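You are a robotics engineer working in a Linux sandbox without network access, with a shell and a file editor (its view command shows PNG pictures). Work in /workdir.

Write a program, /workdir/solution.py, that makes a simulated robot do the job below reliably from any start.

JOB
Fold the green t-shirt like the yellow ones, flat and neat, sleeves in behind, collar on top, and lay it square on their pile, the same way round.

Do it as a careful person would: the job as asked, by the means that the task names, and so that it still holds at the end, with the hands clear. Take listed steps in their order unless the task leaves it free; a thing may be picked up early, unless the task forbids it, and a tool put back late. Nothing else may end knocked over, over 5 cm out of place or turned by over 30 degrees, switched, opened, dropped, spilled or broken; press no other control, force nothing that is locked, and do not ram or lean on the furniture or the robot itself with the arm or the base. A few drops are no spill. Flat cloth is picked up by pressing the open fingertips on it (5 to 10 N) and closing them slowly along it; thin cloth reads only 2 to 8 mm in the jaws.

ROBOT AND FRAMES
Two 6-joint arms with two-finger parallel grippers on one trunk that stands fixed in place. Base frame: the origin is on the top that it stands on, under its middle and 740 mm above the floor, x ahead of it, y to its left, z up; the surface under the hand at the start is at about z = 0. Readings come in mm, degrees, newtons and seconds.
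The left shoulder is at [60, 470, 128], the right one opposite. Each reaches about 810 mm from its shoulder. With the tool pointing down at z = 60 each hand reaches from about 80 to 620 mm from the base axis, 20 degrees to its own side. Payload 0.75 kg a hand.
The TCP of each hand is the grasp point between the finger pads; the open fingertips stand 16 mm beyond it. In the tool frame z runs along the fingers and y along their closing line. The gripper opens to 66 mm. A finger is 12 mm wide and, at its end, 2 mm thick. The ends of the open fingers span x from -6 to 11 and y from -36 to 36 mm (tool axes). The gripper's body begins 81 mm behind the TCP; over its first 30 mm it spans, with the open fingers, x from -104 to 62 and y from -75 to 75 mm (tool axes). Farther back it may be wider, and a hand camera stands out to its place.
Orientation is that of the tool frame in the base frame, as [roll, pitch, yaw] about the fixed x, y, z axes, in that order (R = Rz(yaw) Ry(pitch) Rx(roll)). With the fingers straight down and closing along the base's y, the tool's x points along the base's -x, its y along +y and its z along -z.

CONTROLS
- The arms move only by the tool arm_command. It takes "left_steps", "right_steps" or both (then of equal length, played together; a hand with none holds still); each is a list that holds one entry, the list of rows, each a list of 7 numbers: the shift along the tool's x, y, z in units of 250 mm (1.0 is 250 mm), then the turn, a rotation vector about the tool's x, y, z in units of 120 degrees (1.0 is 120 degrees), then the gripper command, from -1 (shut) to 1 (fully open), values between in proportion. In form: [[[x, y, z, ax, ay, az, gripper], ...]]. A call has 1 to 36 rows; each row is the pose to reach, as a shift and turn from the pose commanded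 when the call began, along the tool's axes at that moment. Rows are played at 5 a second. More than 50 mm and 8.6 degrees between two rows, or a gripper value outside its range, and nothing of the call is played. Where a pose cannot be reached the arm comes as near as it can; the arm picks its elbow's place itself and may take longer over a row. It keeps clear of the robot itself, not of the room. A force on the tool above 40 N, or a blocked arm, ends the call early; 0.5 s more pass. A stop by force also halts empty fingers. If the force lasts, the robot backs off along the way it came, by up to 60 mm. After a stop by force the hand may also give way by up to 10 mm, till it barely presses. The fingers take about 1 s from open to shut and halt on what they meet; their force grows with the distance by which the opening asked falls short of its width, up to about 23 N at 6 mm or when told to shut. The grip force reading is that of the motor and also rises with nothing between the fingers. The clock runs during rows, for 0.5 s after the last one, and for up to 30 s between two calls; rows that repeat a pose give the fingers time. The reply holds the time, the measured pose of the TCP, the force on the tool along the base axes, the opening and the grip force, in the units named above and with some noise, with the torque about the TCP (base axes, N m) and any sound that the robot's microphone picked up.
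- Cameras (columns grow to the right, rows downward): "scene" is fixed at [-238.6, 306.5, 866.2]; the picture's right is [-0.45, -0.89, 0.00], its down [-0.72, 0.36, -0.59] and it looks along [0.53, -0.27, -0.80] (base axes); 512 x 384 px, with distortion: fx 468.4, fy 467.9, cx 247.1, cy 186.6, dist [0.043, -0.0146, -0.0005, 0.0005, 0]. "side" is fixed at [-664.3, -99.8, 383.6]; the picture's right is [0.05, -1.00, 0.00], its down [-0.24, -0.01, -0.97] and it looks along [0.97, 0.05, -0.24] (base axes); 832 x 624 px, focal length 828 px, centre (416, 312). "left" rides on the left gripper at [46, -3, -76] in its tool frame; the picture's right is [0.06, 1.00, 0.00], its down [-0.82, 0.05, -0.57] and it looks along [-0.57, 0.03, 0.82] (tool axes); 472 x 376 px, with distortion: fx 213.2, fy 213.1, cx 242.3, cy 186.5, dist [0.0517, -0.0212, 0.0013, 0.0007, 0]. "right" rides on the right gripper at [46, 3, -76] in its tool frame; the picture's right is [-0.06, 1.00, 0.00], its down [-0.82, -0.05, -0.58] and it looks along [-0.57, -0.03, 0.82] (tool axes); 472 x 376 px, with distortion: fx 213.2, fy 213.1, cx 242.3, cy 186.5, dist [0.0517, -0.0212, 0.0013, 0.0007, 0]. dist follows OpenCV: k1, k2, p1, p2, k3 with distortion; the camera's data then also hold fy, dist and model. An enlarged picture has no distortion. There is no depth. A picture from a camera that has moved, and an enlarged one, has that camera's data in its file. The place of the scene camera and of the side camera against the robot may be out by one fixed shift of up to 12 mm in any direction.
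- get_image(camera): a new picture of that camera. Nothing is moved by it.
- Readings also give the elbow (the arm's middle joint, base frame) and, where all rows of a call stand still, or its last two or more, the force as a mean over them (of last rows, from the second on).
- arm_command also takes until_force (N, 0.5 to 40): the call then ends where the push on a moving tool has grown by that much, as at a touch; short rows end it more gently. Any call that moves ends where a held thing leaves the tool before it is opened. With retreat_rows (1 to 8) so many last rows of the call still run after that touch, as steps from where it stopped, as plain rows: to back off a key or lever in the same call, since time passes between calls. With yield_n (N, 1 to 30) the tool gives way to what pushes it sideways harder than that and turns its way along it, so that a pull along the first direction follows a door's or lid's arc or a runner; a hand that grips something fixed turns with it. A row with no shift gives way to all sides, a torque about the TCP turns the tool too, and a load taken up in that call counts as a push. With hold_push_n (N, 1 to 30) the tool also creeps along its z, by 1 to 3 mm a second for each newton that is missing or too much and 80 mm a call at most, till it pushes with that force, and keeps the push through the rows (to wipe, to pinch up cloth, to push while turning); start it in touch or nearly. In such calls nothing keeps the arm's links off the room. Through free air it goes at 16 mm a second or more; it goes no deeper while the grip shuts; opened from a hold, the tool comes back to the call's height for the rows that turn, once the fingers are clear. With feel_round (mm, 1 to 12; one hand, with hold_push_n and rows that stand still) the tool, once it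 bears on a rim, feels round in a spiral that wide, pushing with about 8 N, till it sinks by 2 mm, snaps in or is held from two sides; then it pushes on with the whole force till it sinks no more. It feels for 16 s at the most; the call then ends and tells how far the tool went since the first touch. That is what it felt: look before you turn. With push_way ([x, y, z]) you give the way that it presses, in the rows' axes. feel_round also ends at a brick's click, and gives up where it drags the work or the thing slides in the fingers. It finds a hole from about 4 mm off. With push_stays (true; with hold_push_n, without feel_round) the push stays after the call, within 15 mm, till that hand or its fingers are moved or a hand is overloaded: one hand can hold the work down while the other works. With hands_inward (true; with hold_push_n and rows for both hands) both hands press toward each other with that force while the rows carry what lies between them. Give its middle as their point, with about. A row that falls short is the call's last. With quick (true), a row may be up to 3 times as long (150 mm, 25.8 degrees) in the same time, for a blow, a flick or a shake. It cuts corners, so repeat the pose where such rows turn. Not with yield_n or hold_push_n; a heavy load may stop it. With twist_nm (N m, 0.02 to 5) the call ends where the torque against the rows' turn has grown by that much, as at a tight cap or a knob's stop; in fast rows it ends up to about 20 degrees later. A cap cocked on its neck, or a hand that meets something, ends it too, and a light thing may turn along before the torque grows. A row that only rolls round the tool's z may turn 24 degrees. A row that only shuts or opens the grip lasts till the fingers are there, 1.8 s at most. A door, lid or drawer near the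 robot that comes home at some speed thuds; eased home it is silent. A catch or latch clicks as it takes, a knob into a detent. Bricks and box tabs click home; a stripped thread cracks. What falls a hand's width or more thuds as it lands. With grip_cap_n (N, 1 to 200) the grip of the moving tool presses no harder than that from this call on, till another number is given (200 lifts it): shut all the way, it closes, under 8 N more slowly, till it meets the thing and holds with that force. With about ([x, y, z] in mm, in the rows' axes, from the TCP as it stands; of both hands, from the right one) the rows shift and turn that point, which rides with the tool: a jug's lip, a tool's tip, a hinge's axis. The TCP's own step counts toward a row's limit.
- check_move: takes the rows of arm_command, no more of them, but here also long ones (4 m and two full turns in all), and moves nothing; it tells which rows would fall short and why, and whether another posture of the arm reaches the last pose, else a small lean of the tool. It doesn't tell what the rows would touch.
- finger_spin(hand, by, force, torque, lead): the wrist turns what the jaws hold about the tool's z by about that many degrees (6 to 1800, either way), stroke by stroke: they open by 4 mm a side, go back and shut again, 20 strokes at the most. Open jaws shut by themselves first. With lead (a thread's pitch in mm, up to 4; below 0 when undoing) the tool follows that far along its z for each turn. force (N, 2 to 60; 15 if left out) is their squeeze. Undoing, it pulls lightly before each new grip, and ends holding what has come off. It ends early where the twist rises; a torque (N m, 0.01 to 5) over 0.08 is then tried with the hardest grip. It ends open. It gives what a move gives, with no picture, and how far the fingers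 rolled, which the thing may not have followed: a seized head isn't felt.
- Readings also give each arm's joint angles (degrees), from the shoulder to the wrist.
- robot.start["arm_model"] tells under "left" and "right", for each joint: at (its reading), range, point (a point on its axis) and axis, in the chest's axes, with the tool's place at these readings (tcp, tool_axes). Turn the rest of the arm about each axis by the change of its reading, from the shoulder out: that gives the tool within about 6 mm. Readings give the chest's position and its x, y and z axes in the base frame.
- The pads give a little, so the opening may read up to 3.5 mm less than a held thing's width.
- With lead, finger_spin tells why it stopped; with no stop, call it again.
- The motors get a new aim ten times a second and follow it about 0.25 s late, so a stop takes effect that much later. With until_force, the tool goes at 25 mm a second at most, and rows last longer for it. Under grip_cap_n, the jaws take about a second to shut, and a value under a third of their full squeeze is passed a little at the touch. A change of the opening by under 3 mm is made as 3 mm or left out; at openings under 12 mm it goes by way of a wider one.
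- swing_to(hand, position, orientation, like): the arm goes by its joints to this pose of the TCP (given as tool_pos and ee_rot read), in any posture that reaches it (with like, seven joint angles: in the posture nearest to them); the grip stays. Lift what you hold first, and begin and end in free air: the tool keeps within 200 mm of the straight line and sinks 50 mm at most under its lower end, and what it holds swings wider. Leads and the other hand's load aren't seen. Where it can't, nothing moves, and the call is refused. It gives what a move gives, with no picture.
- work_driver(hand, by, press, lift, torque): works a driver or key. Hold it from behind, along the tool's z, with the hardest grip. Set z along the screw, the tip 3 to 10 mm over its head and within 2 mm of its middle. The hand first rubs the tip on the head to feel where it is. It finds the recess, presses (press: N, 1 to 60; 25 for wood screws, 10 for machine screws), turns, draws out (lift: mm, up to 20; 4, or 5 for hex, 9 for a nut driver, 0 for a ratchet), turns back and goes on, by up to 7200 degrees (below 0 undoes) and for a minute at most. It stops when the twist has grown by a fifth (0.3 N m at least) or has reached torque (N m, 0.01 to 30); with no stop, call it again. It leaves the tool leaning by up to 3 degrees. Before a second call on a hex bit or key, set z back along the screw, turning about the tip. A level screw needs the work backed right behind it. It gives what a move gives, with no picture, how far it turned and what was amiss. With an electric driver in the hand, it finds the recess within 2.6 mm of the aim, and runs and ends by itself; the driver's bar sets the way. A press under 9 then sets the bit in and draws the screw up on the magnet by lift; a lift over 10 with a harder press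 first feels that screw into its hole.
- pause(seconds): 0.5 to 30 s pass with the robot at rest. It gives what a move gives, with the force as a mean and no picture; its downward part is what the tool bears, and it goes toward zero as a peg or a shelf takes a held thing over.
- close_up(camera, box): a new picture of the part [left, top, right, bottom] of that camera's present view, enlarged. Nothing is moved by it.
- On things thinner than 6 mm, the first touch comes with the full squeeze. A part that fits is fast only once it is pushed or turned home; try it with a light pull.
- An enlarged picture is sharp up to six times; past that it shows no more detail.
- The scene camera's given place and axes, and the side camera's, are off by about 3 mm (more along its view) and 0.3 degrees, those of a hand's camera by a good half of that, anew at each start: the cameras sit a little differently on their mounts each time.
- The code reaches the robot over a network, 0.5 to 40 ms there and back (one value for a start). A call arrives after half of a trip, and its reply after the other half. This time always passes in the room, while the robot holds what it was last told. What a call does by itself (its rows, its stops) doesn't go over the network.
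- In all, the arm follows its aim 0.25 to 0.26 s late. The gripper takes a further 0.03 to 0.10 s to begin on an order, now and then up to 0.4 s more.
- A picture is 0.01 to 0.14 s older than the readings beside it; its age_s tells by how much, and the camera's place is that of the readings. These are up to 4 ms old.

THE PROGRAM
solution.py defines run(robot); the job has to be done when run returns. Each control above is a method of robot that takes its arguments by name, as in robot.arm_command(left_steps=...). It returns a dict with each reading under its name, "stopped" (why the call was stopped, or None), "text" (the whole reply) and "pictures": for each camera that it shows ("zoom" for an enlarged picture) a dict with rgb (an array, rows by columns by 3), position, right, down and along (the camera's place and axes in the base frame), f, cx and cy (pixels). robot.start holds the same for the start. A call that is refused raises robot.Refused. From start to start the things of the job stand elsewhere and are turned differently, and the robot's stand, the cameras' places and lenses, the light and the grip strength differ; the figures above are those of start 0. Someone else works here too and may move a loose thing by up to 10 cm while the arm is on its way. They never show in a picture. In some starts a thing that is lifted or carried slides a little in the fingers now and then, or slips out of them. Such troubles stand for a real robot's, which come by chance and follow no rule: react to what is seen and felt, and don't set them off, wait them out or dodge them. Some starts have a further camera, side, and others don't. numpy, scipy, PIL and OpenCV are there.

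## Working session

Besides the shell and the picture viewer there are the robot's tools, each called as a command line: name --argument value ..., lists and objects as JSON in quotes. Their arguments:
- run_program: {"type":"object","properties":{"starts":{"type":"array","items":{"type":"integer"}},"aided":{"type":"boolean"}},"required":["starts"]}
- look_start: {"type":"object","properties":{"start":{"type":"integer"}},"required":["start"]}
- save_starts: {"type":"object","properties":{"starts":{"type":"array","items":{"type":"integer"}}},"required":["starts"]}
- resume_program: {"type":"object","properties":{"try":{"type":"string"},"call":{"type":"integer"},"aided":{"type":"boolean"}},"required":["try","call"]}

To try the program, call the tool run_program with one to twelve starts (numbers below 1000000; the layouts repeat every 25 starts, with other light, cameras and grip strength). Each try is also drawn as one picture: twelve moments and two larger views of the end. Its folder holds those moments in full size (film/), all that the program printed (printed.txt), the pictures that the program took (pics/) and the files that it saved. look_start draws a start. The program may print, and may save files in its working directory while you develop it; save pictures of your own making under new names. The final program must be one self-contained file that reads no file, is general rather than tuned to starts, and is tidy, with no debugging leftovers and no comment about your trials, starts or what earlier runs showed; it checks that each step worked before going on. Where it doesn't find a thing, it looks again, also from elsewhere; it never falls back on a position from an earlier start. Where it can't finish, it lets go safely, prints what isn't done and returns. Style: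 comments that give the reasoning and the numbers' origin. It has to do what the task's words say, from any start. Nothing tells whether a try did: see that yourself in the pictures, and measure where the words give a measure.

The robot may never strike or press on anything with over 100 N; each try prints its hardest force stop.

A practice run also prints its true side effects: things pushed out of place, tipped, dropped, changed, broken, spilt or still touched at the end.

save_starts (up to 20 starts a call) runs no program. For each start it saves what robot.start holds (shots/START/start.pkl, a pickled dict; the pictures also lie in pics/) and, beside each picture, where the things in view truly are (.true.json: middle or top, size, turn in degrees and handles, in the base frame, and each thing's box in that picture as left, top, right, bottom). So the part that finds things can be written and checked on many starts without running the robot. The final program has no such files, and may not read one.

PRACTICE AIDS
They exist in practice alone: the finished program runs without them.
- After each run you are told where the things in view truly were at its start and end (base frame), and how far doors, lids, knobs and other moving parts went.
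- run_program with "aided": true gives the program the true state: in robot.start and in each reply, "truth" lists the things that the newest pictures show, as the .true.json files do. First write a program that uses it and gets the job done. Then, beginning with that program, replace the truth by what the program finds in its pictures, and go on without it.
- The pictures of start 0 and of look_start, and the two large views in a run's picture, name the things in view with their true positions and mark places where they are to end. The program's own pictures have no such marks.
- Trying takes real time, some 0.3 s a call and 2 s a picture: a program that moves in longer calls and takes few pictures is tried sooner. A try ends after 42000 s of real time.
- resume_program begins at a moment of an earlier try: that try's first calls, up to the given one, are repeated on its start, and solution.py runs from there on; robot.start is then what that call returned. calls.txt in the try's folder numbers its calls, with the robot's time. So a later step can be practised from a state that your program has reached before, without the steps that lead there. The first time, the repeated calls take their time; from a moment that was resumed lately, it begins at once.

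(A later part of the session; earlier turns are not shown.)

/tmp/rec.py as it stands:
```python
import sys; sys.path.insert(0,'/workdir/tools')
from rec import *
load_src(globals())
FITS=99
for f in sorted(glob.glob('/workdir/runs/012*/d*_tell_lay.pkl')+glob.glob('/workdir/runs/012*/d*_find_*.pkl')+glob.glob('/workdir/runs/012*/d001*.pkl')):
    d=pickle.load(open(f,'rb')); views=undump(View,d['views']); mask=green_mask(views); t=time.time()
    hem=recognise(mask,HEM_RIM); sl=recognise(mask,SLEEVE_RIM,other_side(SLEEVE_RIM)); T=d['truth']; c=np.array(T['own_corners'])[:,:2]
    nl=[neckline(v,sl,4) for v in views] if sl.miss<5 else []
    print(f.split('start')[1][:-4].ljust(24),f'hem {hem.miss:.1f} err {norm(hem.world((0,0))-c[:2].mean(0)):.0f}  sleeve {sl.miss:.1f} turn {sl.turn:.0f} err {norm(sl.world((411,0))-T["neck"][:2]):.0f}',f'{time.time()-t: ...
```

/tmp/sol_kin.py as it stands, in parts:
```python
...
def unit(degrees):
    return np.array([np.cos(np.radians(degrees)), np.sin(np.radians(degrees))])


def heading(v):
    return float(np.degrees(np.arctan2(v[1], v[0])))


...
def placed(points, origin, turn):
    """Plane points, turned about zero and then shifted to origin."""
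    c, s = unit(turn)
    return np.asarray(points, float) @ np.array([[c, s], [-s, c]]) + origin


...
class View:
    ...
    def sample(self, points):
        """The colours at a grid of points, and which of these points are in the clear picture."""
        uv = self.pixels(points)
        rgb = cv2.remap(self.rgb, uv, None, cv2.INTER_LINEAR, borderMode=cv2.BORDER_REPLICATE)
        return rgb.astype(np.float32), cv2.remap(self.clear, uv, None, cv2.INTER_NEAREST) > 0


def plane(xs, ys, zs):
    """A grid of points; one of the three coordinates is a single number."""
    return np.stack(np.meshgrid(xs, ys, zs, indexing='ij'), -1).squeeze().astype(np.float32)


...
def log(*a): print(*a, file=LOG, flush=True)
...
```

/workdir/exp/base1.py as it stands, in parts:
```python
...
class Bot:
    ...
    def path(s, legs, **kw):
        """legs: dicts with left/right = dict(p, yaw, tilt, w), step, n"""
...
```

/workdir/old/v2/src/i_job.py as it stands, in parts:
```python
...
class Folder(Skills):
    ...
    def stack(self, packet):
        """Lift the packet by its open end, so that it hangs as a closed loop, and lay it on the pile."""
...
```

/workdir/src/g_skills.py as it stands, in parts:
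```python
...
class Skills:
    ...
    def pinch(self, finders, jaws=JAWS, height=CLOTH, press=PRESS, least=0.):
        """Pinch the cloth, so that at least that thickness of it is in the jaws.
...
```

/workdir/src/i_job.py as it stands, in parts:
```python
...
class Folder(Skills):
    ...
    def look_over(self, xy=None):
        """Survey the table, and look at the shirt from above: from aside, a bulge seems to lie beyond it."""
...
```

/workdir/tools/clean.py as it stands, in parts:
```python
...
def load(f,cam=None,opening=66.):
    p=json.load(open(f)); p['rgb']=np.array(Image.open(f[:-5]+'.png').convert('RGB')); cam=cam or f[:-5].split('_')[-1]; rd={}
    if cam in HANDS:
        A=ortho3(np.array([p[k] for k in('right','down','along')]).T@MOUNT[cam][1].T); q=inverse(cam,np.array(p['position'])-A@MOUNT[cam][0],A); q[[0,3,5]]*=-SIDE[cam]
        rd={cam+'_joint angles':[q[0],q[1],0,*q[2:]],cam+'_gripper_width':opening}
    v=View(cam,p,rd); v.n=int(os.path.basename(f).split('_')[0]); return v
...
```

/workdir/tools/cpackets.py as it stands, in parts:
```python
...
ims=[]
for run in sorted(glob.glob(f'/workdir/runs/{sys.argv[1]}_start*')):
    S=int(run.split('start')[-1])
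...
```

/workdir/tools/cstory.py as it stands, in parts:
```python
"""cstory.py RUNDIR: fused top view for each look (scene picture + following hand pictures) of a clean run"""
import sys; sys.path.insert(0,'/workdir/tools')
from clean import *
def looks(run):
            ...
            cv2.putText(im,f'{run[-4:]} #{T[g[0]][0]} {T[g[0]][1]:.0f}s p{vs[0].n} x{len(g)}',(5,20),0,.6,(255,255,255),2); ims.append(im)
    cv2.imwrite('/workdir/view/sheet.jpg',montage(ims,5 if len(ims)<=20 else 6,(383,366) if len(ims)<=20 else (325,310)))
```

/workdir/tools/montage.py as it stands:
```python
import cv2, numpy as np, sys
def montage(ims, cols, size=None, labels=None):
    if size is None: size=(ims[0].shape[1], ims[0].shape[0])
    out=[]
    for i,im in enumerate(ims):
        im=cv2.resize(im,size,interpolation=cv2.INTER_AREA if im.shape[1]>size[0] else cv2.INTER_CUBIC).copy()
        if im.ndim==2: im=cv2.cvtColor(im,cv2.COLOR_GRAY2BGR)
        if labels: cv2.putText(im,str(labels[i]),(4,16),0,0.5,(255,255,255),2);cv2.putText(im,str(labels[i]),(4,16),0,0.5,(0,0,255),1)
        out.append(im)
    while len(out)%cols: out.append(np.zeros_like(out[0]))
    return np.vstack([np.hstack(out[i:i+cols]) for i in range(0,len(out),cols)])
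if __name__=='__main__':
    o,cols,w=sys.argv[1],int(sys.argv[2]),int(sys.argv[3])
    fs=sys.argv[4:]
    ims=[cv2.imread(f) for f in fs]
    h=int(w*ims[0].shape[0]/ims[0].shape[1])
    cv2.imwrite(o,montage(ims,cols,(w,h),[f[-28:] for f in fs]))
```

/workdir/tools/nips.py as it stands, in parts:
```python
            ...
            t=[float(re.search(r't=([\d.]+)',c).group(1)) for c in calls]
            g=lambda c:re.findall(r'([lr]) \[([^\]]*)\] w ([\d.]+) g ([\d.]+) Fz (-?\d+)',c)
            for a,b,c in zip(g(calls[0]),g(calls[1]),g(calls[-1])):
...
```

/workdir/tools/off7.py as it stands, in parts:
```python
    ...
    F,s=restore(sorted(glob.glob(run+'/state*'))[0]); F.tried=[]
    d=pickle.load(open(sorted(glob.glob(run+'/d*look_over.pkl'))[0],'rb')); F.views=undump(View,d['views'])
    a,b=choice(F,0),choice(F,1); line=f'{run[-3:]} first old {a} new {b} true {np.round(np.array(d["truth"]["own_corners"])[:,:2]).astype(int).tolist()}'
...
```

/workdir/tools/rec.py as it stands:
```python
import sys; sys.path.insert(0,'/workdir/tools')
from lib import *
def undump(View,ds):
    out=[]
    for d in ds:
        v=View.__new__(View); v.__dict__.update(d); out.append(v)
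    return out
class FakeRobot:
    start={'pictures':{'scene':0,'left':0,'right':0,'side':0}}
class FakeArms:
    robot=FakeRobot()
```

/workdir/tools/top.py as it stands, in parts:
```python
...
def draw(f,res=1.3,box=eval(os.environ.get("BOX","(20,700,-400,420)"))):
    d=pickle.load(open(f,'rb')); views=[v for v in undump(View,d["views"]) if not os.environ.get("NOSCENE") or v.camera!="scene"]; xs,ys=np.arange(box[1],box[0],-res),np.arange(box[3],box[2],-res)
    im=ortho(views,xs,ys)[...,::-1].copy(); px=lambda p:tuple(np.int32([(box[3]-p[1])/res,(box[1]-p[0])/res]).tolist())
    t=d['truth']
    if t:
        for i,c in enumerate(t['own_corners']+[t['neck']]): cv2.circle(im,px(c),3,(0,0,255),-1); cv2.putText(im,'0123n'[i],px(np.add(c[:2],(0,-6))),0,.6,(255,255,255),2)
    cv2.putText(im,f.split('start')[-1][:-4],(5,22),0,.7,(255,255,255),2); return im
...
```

View /workdir/view/a.jpg

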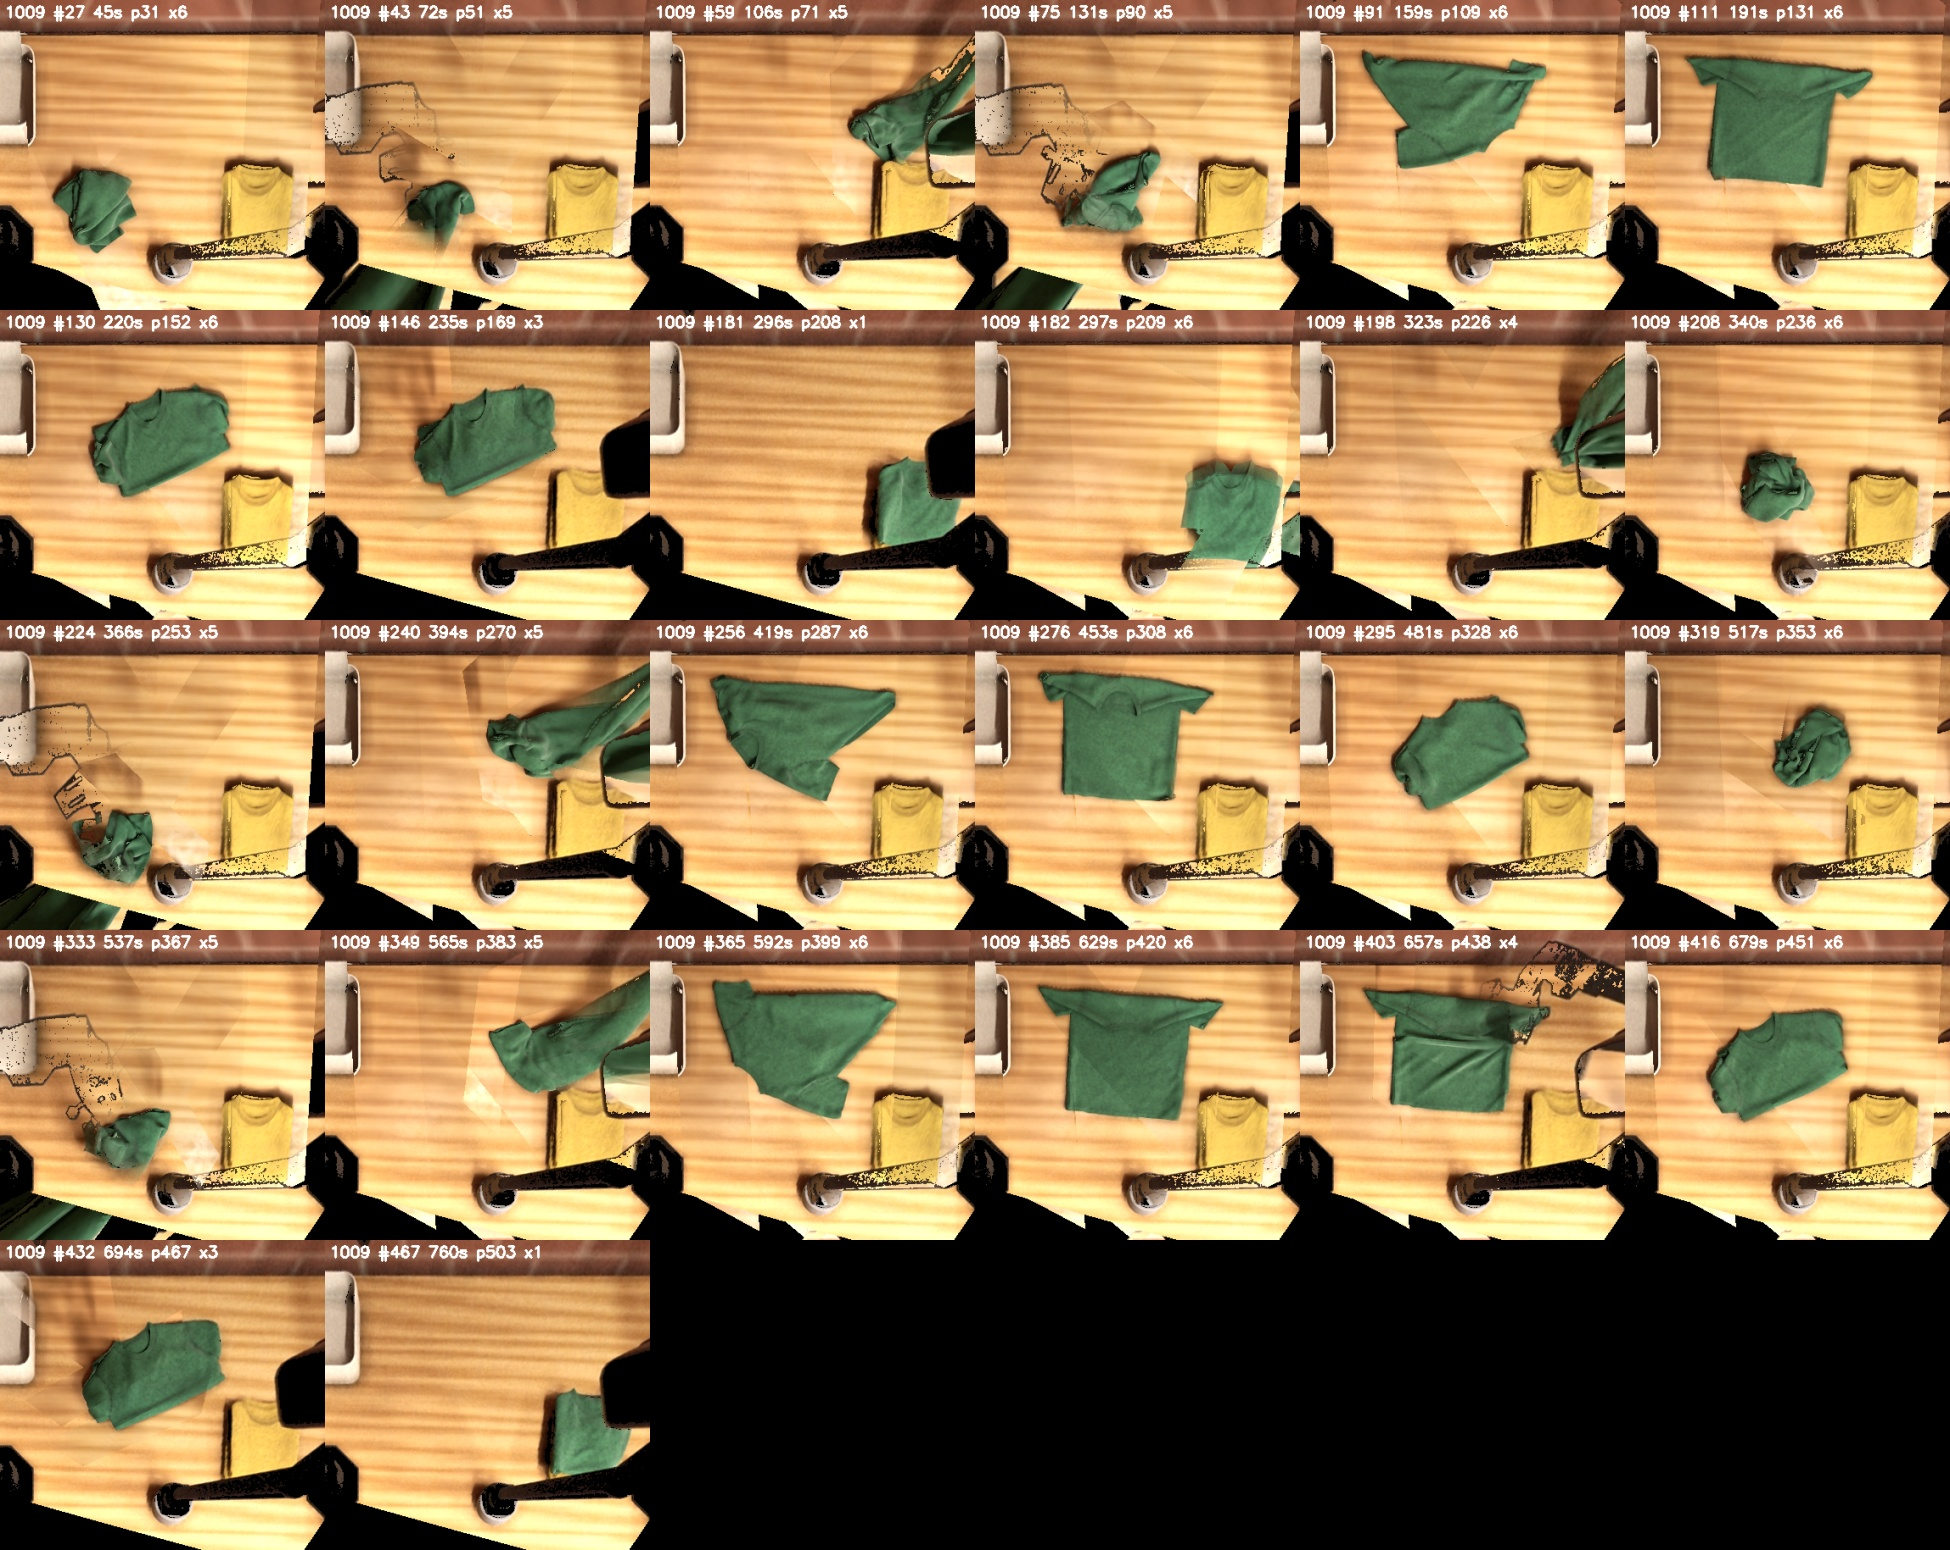

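View /workdir/view/b.jpg

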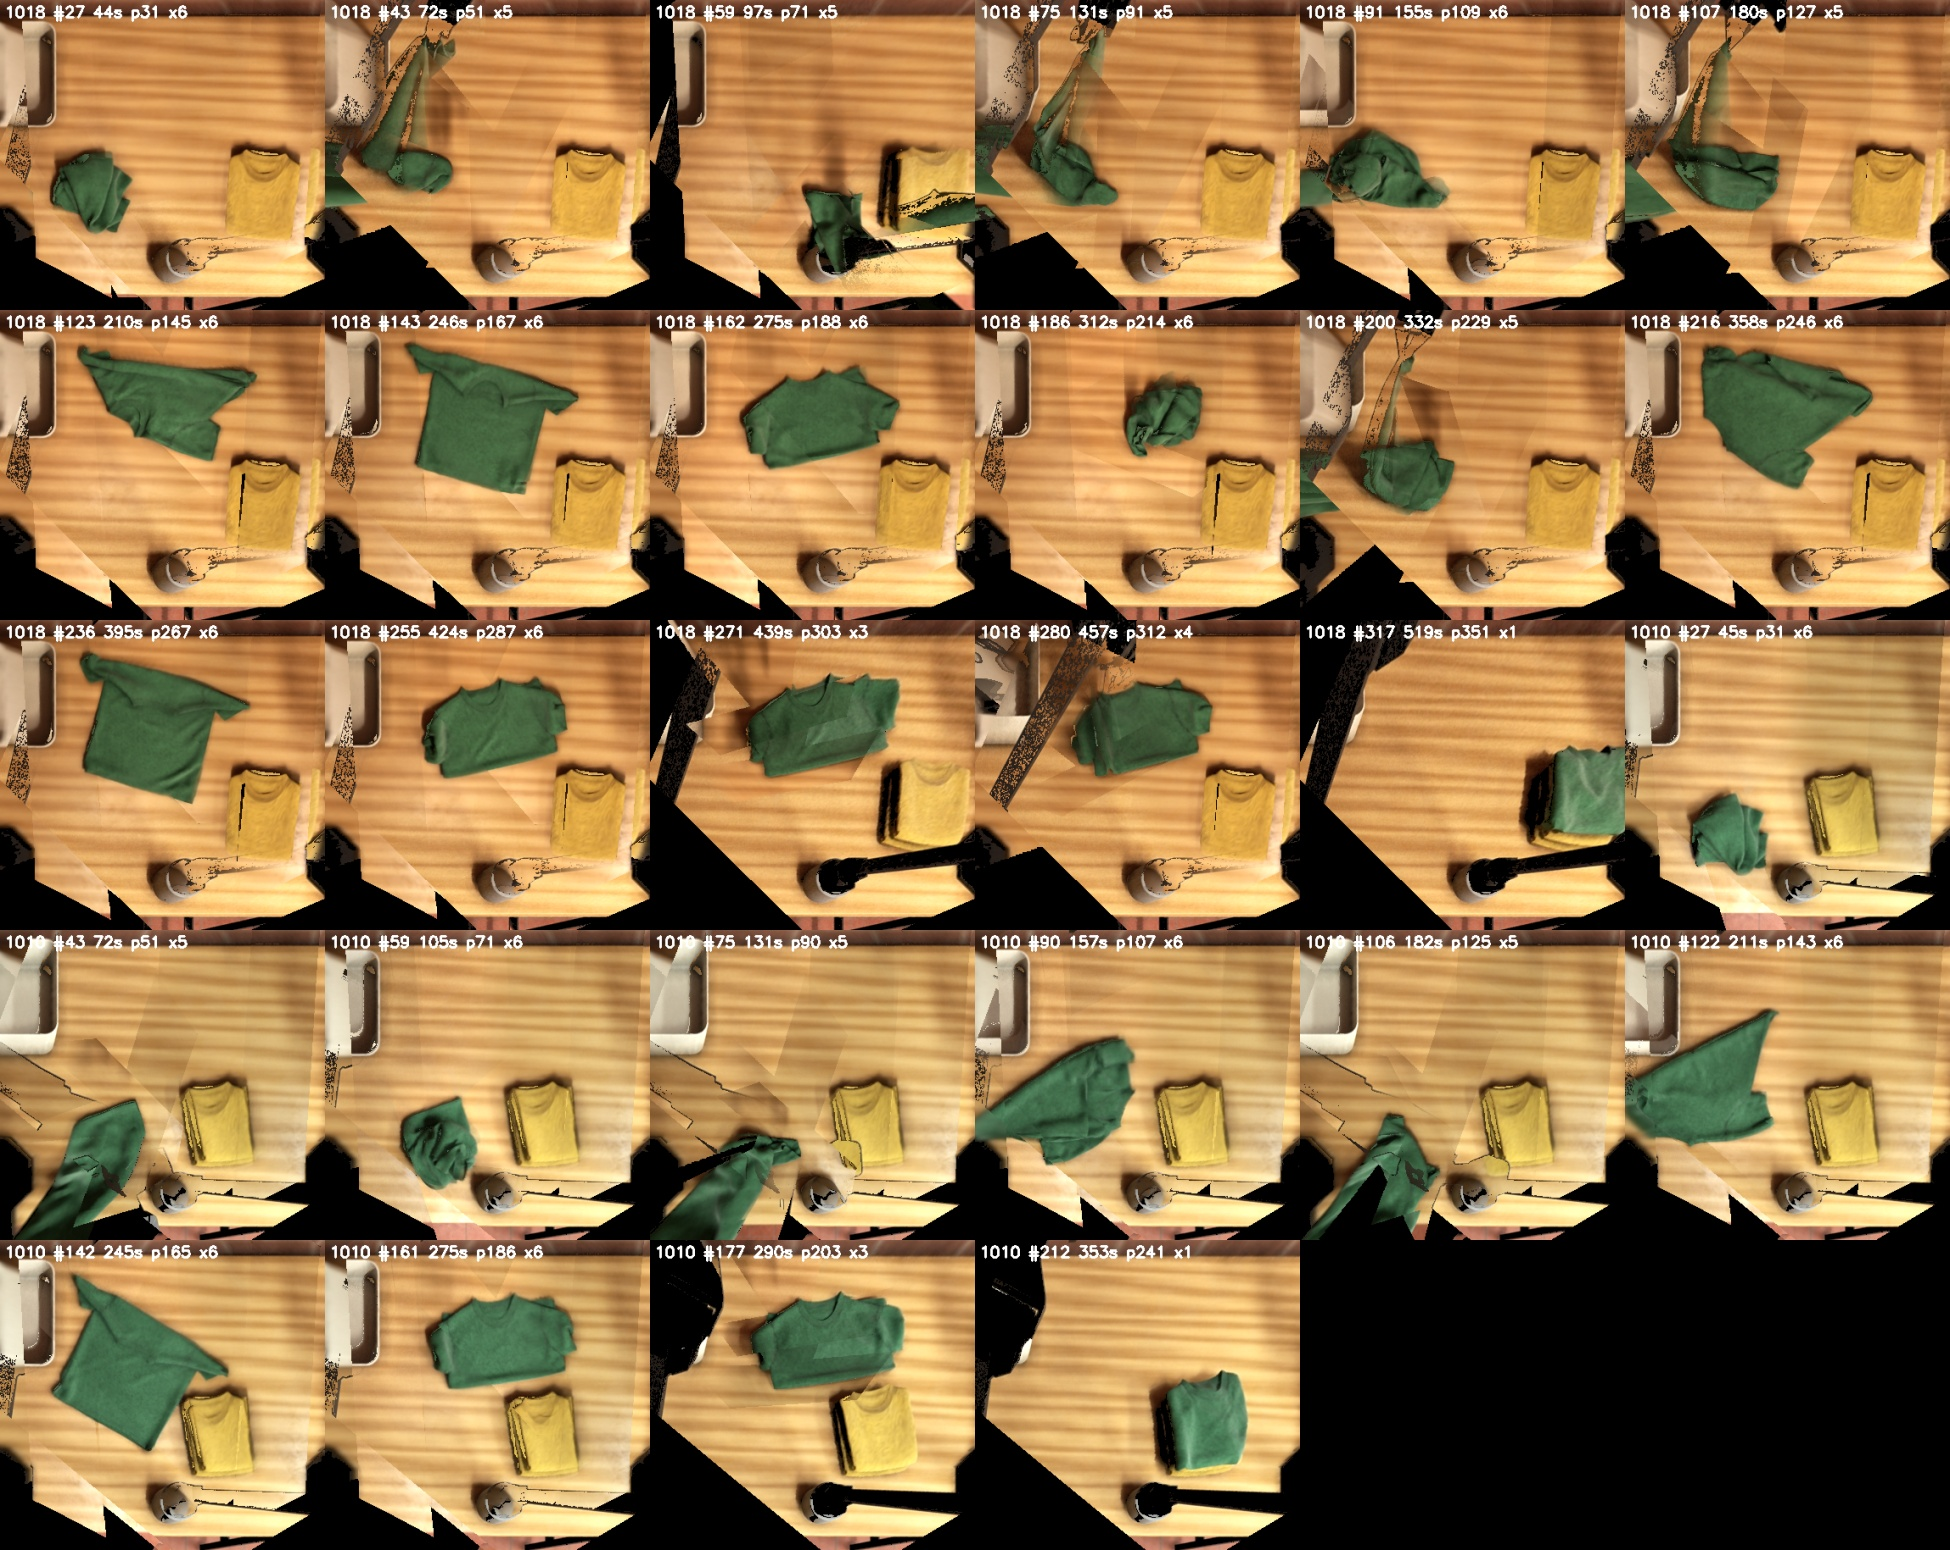

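```bash
cd /workdir; cat > tools/ctrail.py <<'EOF'
import sys; sys.path.insert(0,'/workdir/tools')
from cstory import *
ims=[]
for run in sorted(glob.glob(f'/workdir/runs/{sys.argv[1]}_start*')):
    g=looks(run)[1]
    for f in (g[0],g[-2]):
        im=cv2.resize(cv2.imread(f[:-5]+'.png'),(480,370)); cv2.putText(im,run[-4:],(5,25),0,.8,(255,255,255),2); ims.append(im)
cv2.imwrite('/workdir/view/sheet.jpg',montage(ims,6,(330,255)))
EOF
python3 tools/ctrail.py 029; grep -A14 "> trail" runs/028_start801/log.txt | cut -c1-260 | head -40
```

```text
          > trail (left) t=65 real=740
            > hoist (left,[344.  -9.]) t=65 real=740
              > guide ({left:[ 83.  90. 130.]},{left:[170.  90. 330.]},{left:[344.  -9. 545.]}) t=65 real=740
                #43 t=69.3 rows 17 real 233 l [332.  -1. 548.] w 1.8 g 18.6 Fz -12 
                SNAP 5 trail corners [[279, -21, 201], [368, -44, 45], [333, 11, 65], [343, -22, 523]] neck [312, 39, 283] open 0.12 top 540.0 pile [128.0, -239.0, 31.0] -63.0
                POSES {left:P([344.  -9. 545.],y-127,l[ 38. -65.]),right:P([ 380. -300.  330.],y90,l[0. 0.])} TIPS [342. -11. 539.] [ 379. -299.  331.]
            > guide ({left:[ 97. 238. 260.]}) t=69 real=977
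              #46 t=73.6 rows 17 real 103 l [100. 233. 275.] w 1.8 g 18.7 Fz 4 
              SNAP 6 trail corners [[162, 115, 2], [353, -28, 2], [312, 41, 1], [97, 237, 241]] neck [172, 210, 12] open 0.33 top 260.0 pile [128.0, -239.0, 31.0] -63.0
              POSES {left:P([ 97. 238. 260.],y-149,l[  2. -15.]),right:P([ 380. -300.  330.],y90,l[0. 0.])} TIPS [ 99. 234. 259.] [ 379. -299.  331.]
          < trail Lie([330.   5.],135.0,m0.0)
          #51 t=75.2 rows 5 real 34 r [ 380. -244.  364.] w 65.9 g 0.0 Fz 6 
          #53 t=77.4 rows 8 real 57 r [315. -27. 244.] w 65.9 g 0.0 Fz -8 
          > pinch ({right:fn}) t=77 real=1181
            #55 t=80.8 rows 13 real 96 r [351. -22. 148.] w 65.9 g 0.0 Fz -0 
```

View /workdir/view/sheet.jpg

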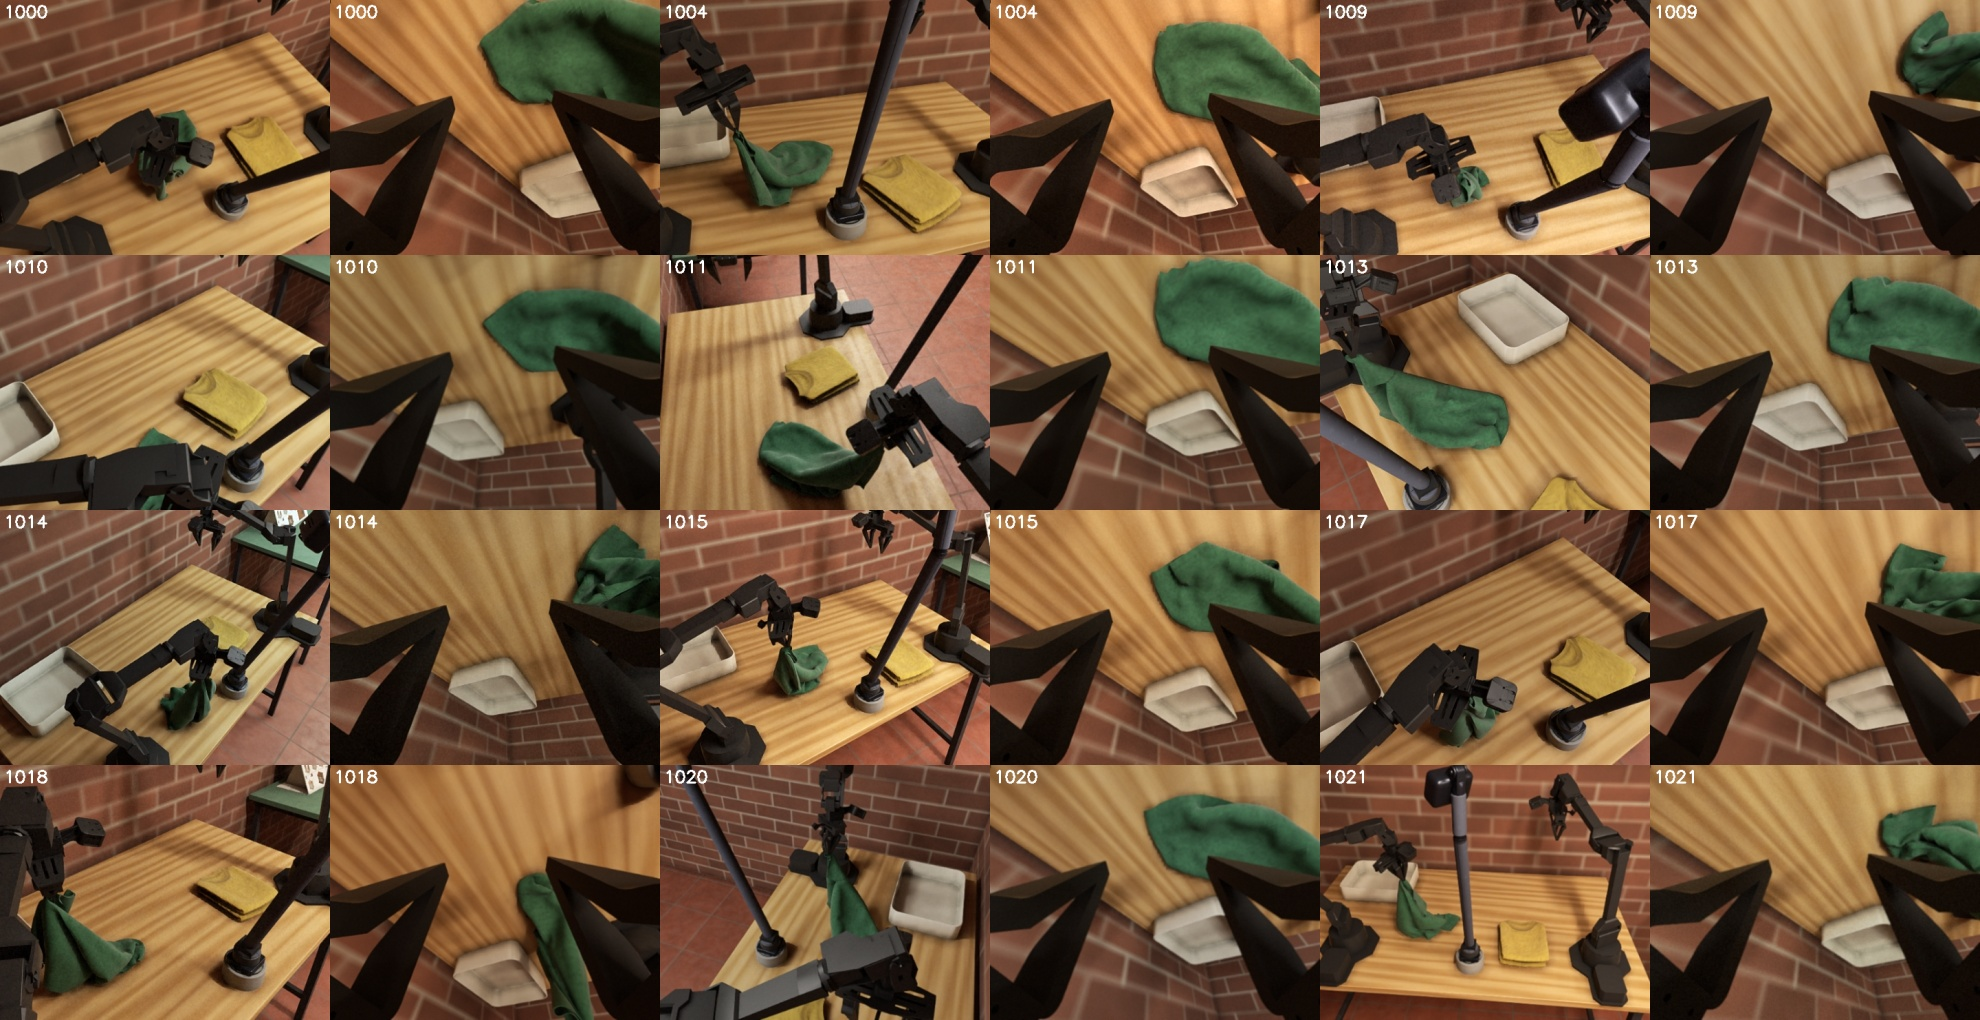

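```bash
cd /workdir; cat > tools/trails.py <<'EOF'
import sys,re,glob,numpy as np,ast
np.set_printoptions(precision=0,suppress=True,linewidth=200)
def own(p,o,t):
    c,s=np.cos(np.radians(t)),np.sin(np.radians(t)); p=np.array(p,float); d=p[...,:2]-o; return np.stack([d[...,0]*c+d[...,1]*s,-d[...,0]*s+d[...,1]*c,p[...,2]],-1)
for R_ in sys.argv[1:]:
  for run in sorted(glob.glob(f'/workdir/runs/{R_}_start*')):
    try: L=open(run+'/log.txt').read().split('\n')
    except: continue
    S=[]
    for i,l in enumerate(L):
        m=re.search(r'SNAP (\d+) trail corners (\[\[.*\]\]) neck',l)
        if m: S.append(ast.literal_eval(m[2]))
        m=re.search(r'> trail \((\w+)\)',l)
        if m: hand=m[1]; S=[]
        m=re.search(r'> hoist',l)
        if m: frm=np.array(re.findall(r'\[([-\d. ]+)\]',L[i+1])[0].split(),float)
        m=re.search(r'< trail Lie\(\[(.*?)\],([-\d.]+)',l)
        if m and len(S)==2:
            o,t=np.array(m[1].split(),float),float(m[2]); A,B=own(S[0],o,t),own(S[1],o,t); k=A[:,2].argmin()
            print(run.split('/')[-1].replace('_start',' '),hand[0],o,t,'from',own(frm,o,t)[:2],'held',A[:,2].argmax(),'lowest',k,A[k],'->',B[k],'others',[B[j].round().astype(int).tolist() for j in range(4) if j not in(k,A[:,2].argmax())])
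EOF
python3 tools/trails.py 024 025 026 027 028
```

```text
028 801 l [330.   5.] 135.0 from [235. 115.] held 3 lowest 1 [-62.   8.  45.] -> [-40.   7.   2.] others [[197, 41, 2], [38, -13, 1]]
028 802 l [345.  12.] 150.0 from [194. 149.] held 3 lowest 1 [-74.  40.  41.] -> [ 1. 63.  2.] others [[145, -29, 20], [127, -79, 1]]
028 803 l [315.  -2.] 135.0 from [398. 173.] held 3 lowest 1 [-48.  41.  38.] -> [-28.  44.   2.] others [[178, 37, 2], [42, -18, 1]]
028 803 l [315.  -2.] 135.0 from [  78. -137.] held 0 lowest 2 [13. 54. 70.] -> [26. 90.  1.] others [[304, 42, 2], [196, -62, 1]]
028 803 l [315.  -2.] 135.0 from [  54. -334.] held 0 lowest 2 [-95.  86.  56.] -> [40. 83.  6.] others [[335, -38, 2], [206, -14, 8]]
028 803 l [315.  -2.] 135.0 from [  66. -346.] held 0 lowest 2 [-54.  76.  47.] -> [ 83. 104.   5.] others [[369, -33, 7], [198, -42, 6]]
028 805 l [315.  -2.] 135.0 from [271.  87.] held 3 lowest 1 [-40.  50.  25.] -> [-27.  49.   2.] others [[151, 8, 2], [58, -57, 1]]
028 806 l [338.   5.] 135.0 from [296. 122.] held 3 lowest 2 [-62.  73. 132.] -> [136.  62.   1.] others [[323, -59, 76], [202, -28, 2]]
028 806 r [382. -10.] -90.0 from [ -89. -168.] held 2 lowest 0 [-101.  -16.   77.] -> [ 29. -67.   2.] others [[250, -17, 3], [93, -17, 1]]
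028 806 r [382. -10.] -90.0 from [ 210. -283.] held 2 lowest 0 [-61. -27. 188.] -> [143. -46.   6.] others [[203, -46, 4], [212, 28, 26]]
028 806 l [338.   5.] 135.0 from [-71. 100.] held 0 lowest 2 [-25. -14. 107.] -> [138. -28.   1.] others [[286, 14, 114], [211, -81, 1]]
028 807 l [315.  -2.] 135.0 from [348. 116.] held 3 lowest 1 [-40.  18.  45.] -> [-13.  30.   2.] others [[184, -8, 2], [57, -72, 1]]
028 807 l [315.  -2.] 135.0 from [25. 34.] held 2 lowest 0 [-40. -31.  80.] -> [ 66. -35.   7.] others [[233, -42, 8], [98, 7, 1]]
028 808 l [262.  35.] 90.0 from [ 94. 238.] held 3 lowest 1 [-43.  22.  43.] -> [-33.  18.   2.] others [[162, -15, 16], [70, -44, 1]]
028 812 l [330.  28.] 150.0 from [256.  41.] held 3 lowest 2 [-63.  35. 143.] -> [123.  20.   1.] others [[259, -42, 82], [227, -40, 1]]
028 812 r [405. -18.] -90.0 from [ -91. -208.] held 2 lowest 0 [ 19. -16.  46.] -> [ 75. -10.   2.] others [[210, -34, 1], [29, 72, 1]]
028 812 l [330.  28.] 150.0 from [-6. 40.] held 2 lowest 0 [-102.   22.  108.] -> [80. 45.  2.] others [[242, 45, 1], [128, -8, 7]]
028 812 r [405. -10.] -90.0 from [ -58. -175.] held 0 lowest 2 [-51. 111.  95.] -> [59. 44. 13.] others [[262, -53, 70], [222, 36, 1]]
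028 816 l [330.   5.] 135.0 from [141. 198.] held 3 lowest 1 [-79.  23.  41.] -> [-35.  29.   2.] others [[139, -27, 12], [99, -51, 1]]
028 819 l [240. -10.] 90.0 from [195. 137.] held 3 lowest 2 [-52.  42. 129.] -> [154.  63.   1.] others [[394, -33, 81], [238, -24, 1]]
028 819 r [300.  50.] -150.0 from [  50. -119.] held 2 lowest 0 [-20. -20.  61.] -> [ 88. -23.   2.] others [[209, 33, 1], [42, -6, 18]]
028 823 l [308.  -2.] 135.0 from [278. 141.] held 3 lowest 1 [-47.  30.  42.] -> [-39.   8.   2.] others [[193, 43, 2], [35, -5, 4]]
028 824 l [225.  88.] 150.0 from [125.  24.] held 3 lowest 1 [-34.  37.  51.] -> [30. 86.  2.] others [[171, -16, 18], [110, -54, 1]]
```

```bash
cd /workdir; cat > tools/firsts.py <<'EOF'
"""first pinch: close view, pinch point, width and outcome"""
import sys; sys.path.insert(0,'/workdir/tools')
from top import *
import re,ast
ims=[]
for R_ in sys.argv[1:]:
  for run in sorted(glob.glob(f'/workdir/runs/{R_}_start*')):
    L_=open(run+'/log.txt').read(); d=pickle.load(open(sorted(glob.glob(run+'/d*pinch.pkl'))[0],'rb')); d0=pickle.load(open(sorted(glob.glob(run+'/d*look_over.pkl'))[0],'rb'))
    i=L_.index('> hoist'); w=re.search(r' w ([\d.]+)',L_[i:])[1]; C=np.array(ast.literal_eval(re.search(r'corners (\[\[.*\]\]) neck',L_[i:])[1]))
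    v=undump(View,d['views'])[-1]; p=d['poses'][v.camera]; c0=np.array(d0['truth']['own_corners']); c=c0[3,:2]; mid=np.array(d0['truth']['centre'][:2]); h=heading(mid-c)
    g=plane(np.arange(130,-30,-.4),np.arange(80,-80,-.4),3); g[...,:2]=placed(g[...,:2],c,h); im=np.uint8(np.clip(v.sample(g)[0]*1.6,0,255))[...,::-1].copy()
    px=lambda q:tuple(np.int32((np.array([80,130])-placed(np.array(q[:2])-c,0,-h)[::-1])/.4).tolist())
    cv2.circle(im,px(c),4,(255,255,255),-1); t=p['tip'][:2]; cv2.line(im,px(t+15*unit(p['yaw']+90)),px(t-15*unit(p['yaw']+90)),(0,0,255),2)
    cv2.putText(im,f'{run[-3:]} w{w} z{C[:,2].tolist()}',(5,22),0,.6,(255,255,255),2); ims.append(im); print(run[-3:],w,C.tolist())
cv2.imwrite('/workdir/view/sheet.jpg',montage(ims,4,(400,400)))
EOF
python3 tools/firsts.py 028
```

```text
801 1.8 [[279, -21, 201], [368, -44, 45], [333, 11, 65], [343, -22, 523]]
802 2.8 [[410, 3, 191], [389, -60, 41], [391, 70, 66], [356, -19, 526]]
803 2.4 [[276, -6, 192], [320, -65, 38], [357, 4, 60], [318, -26, 539]]
805 1.3 [[324, -35, 174], [308, -66, 25], [350, 38, 46], [315, -40, 518]]
806 2.3 [[436, -17, 357], [392, -30, 184], [330, -90, 132], [335, -35, 529]]
807 2.2 [[347, -14, 197], [330, -43, 45], [396, 31, 72], [323, -20, 538]]
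808 1.6 [[275, 26, 194], [240, -8, 43], [284, 67, 62], [256, 7, 522]]
812 2.5 [[439, 29, 365], [354, 57, 188], [367, -34, 143], [337, 12, 532]]
816 2.6 [[406, -13, 191], [370, -67, 41], [370, 27, 64], [341, -30, 518]]
819 1.9 [[324, -58, 348], [294, -37, 173], [198, -62, 129], [349, -80, 384]]
823 2.7 [[264, -48, 195], [320, -56, 42], [324, 3, 65], [327, -23, 537]]
824 2.9 [[264, 86, 199], [236, 39, 51], [260, 135, 78], [226, 68, 532]]
```

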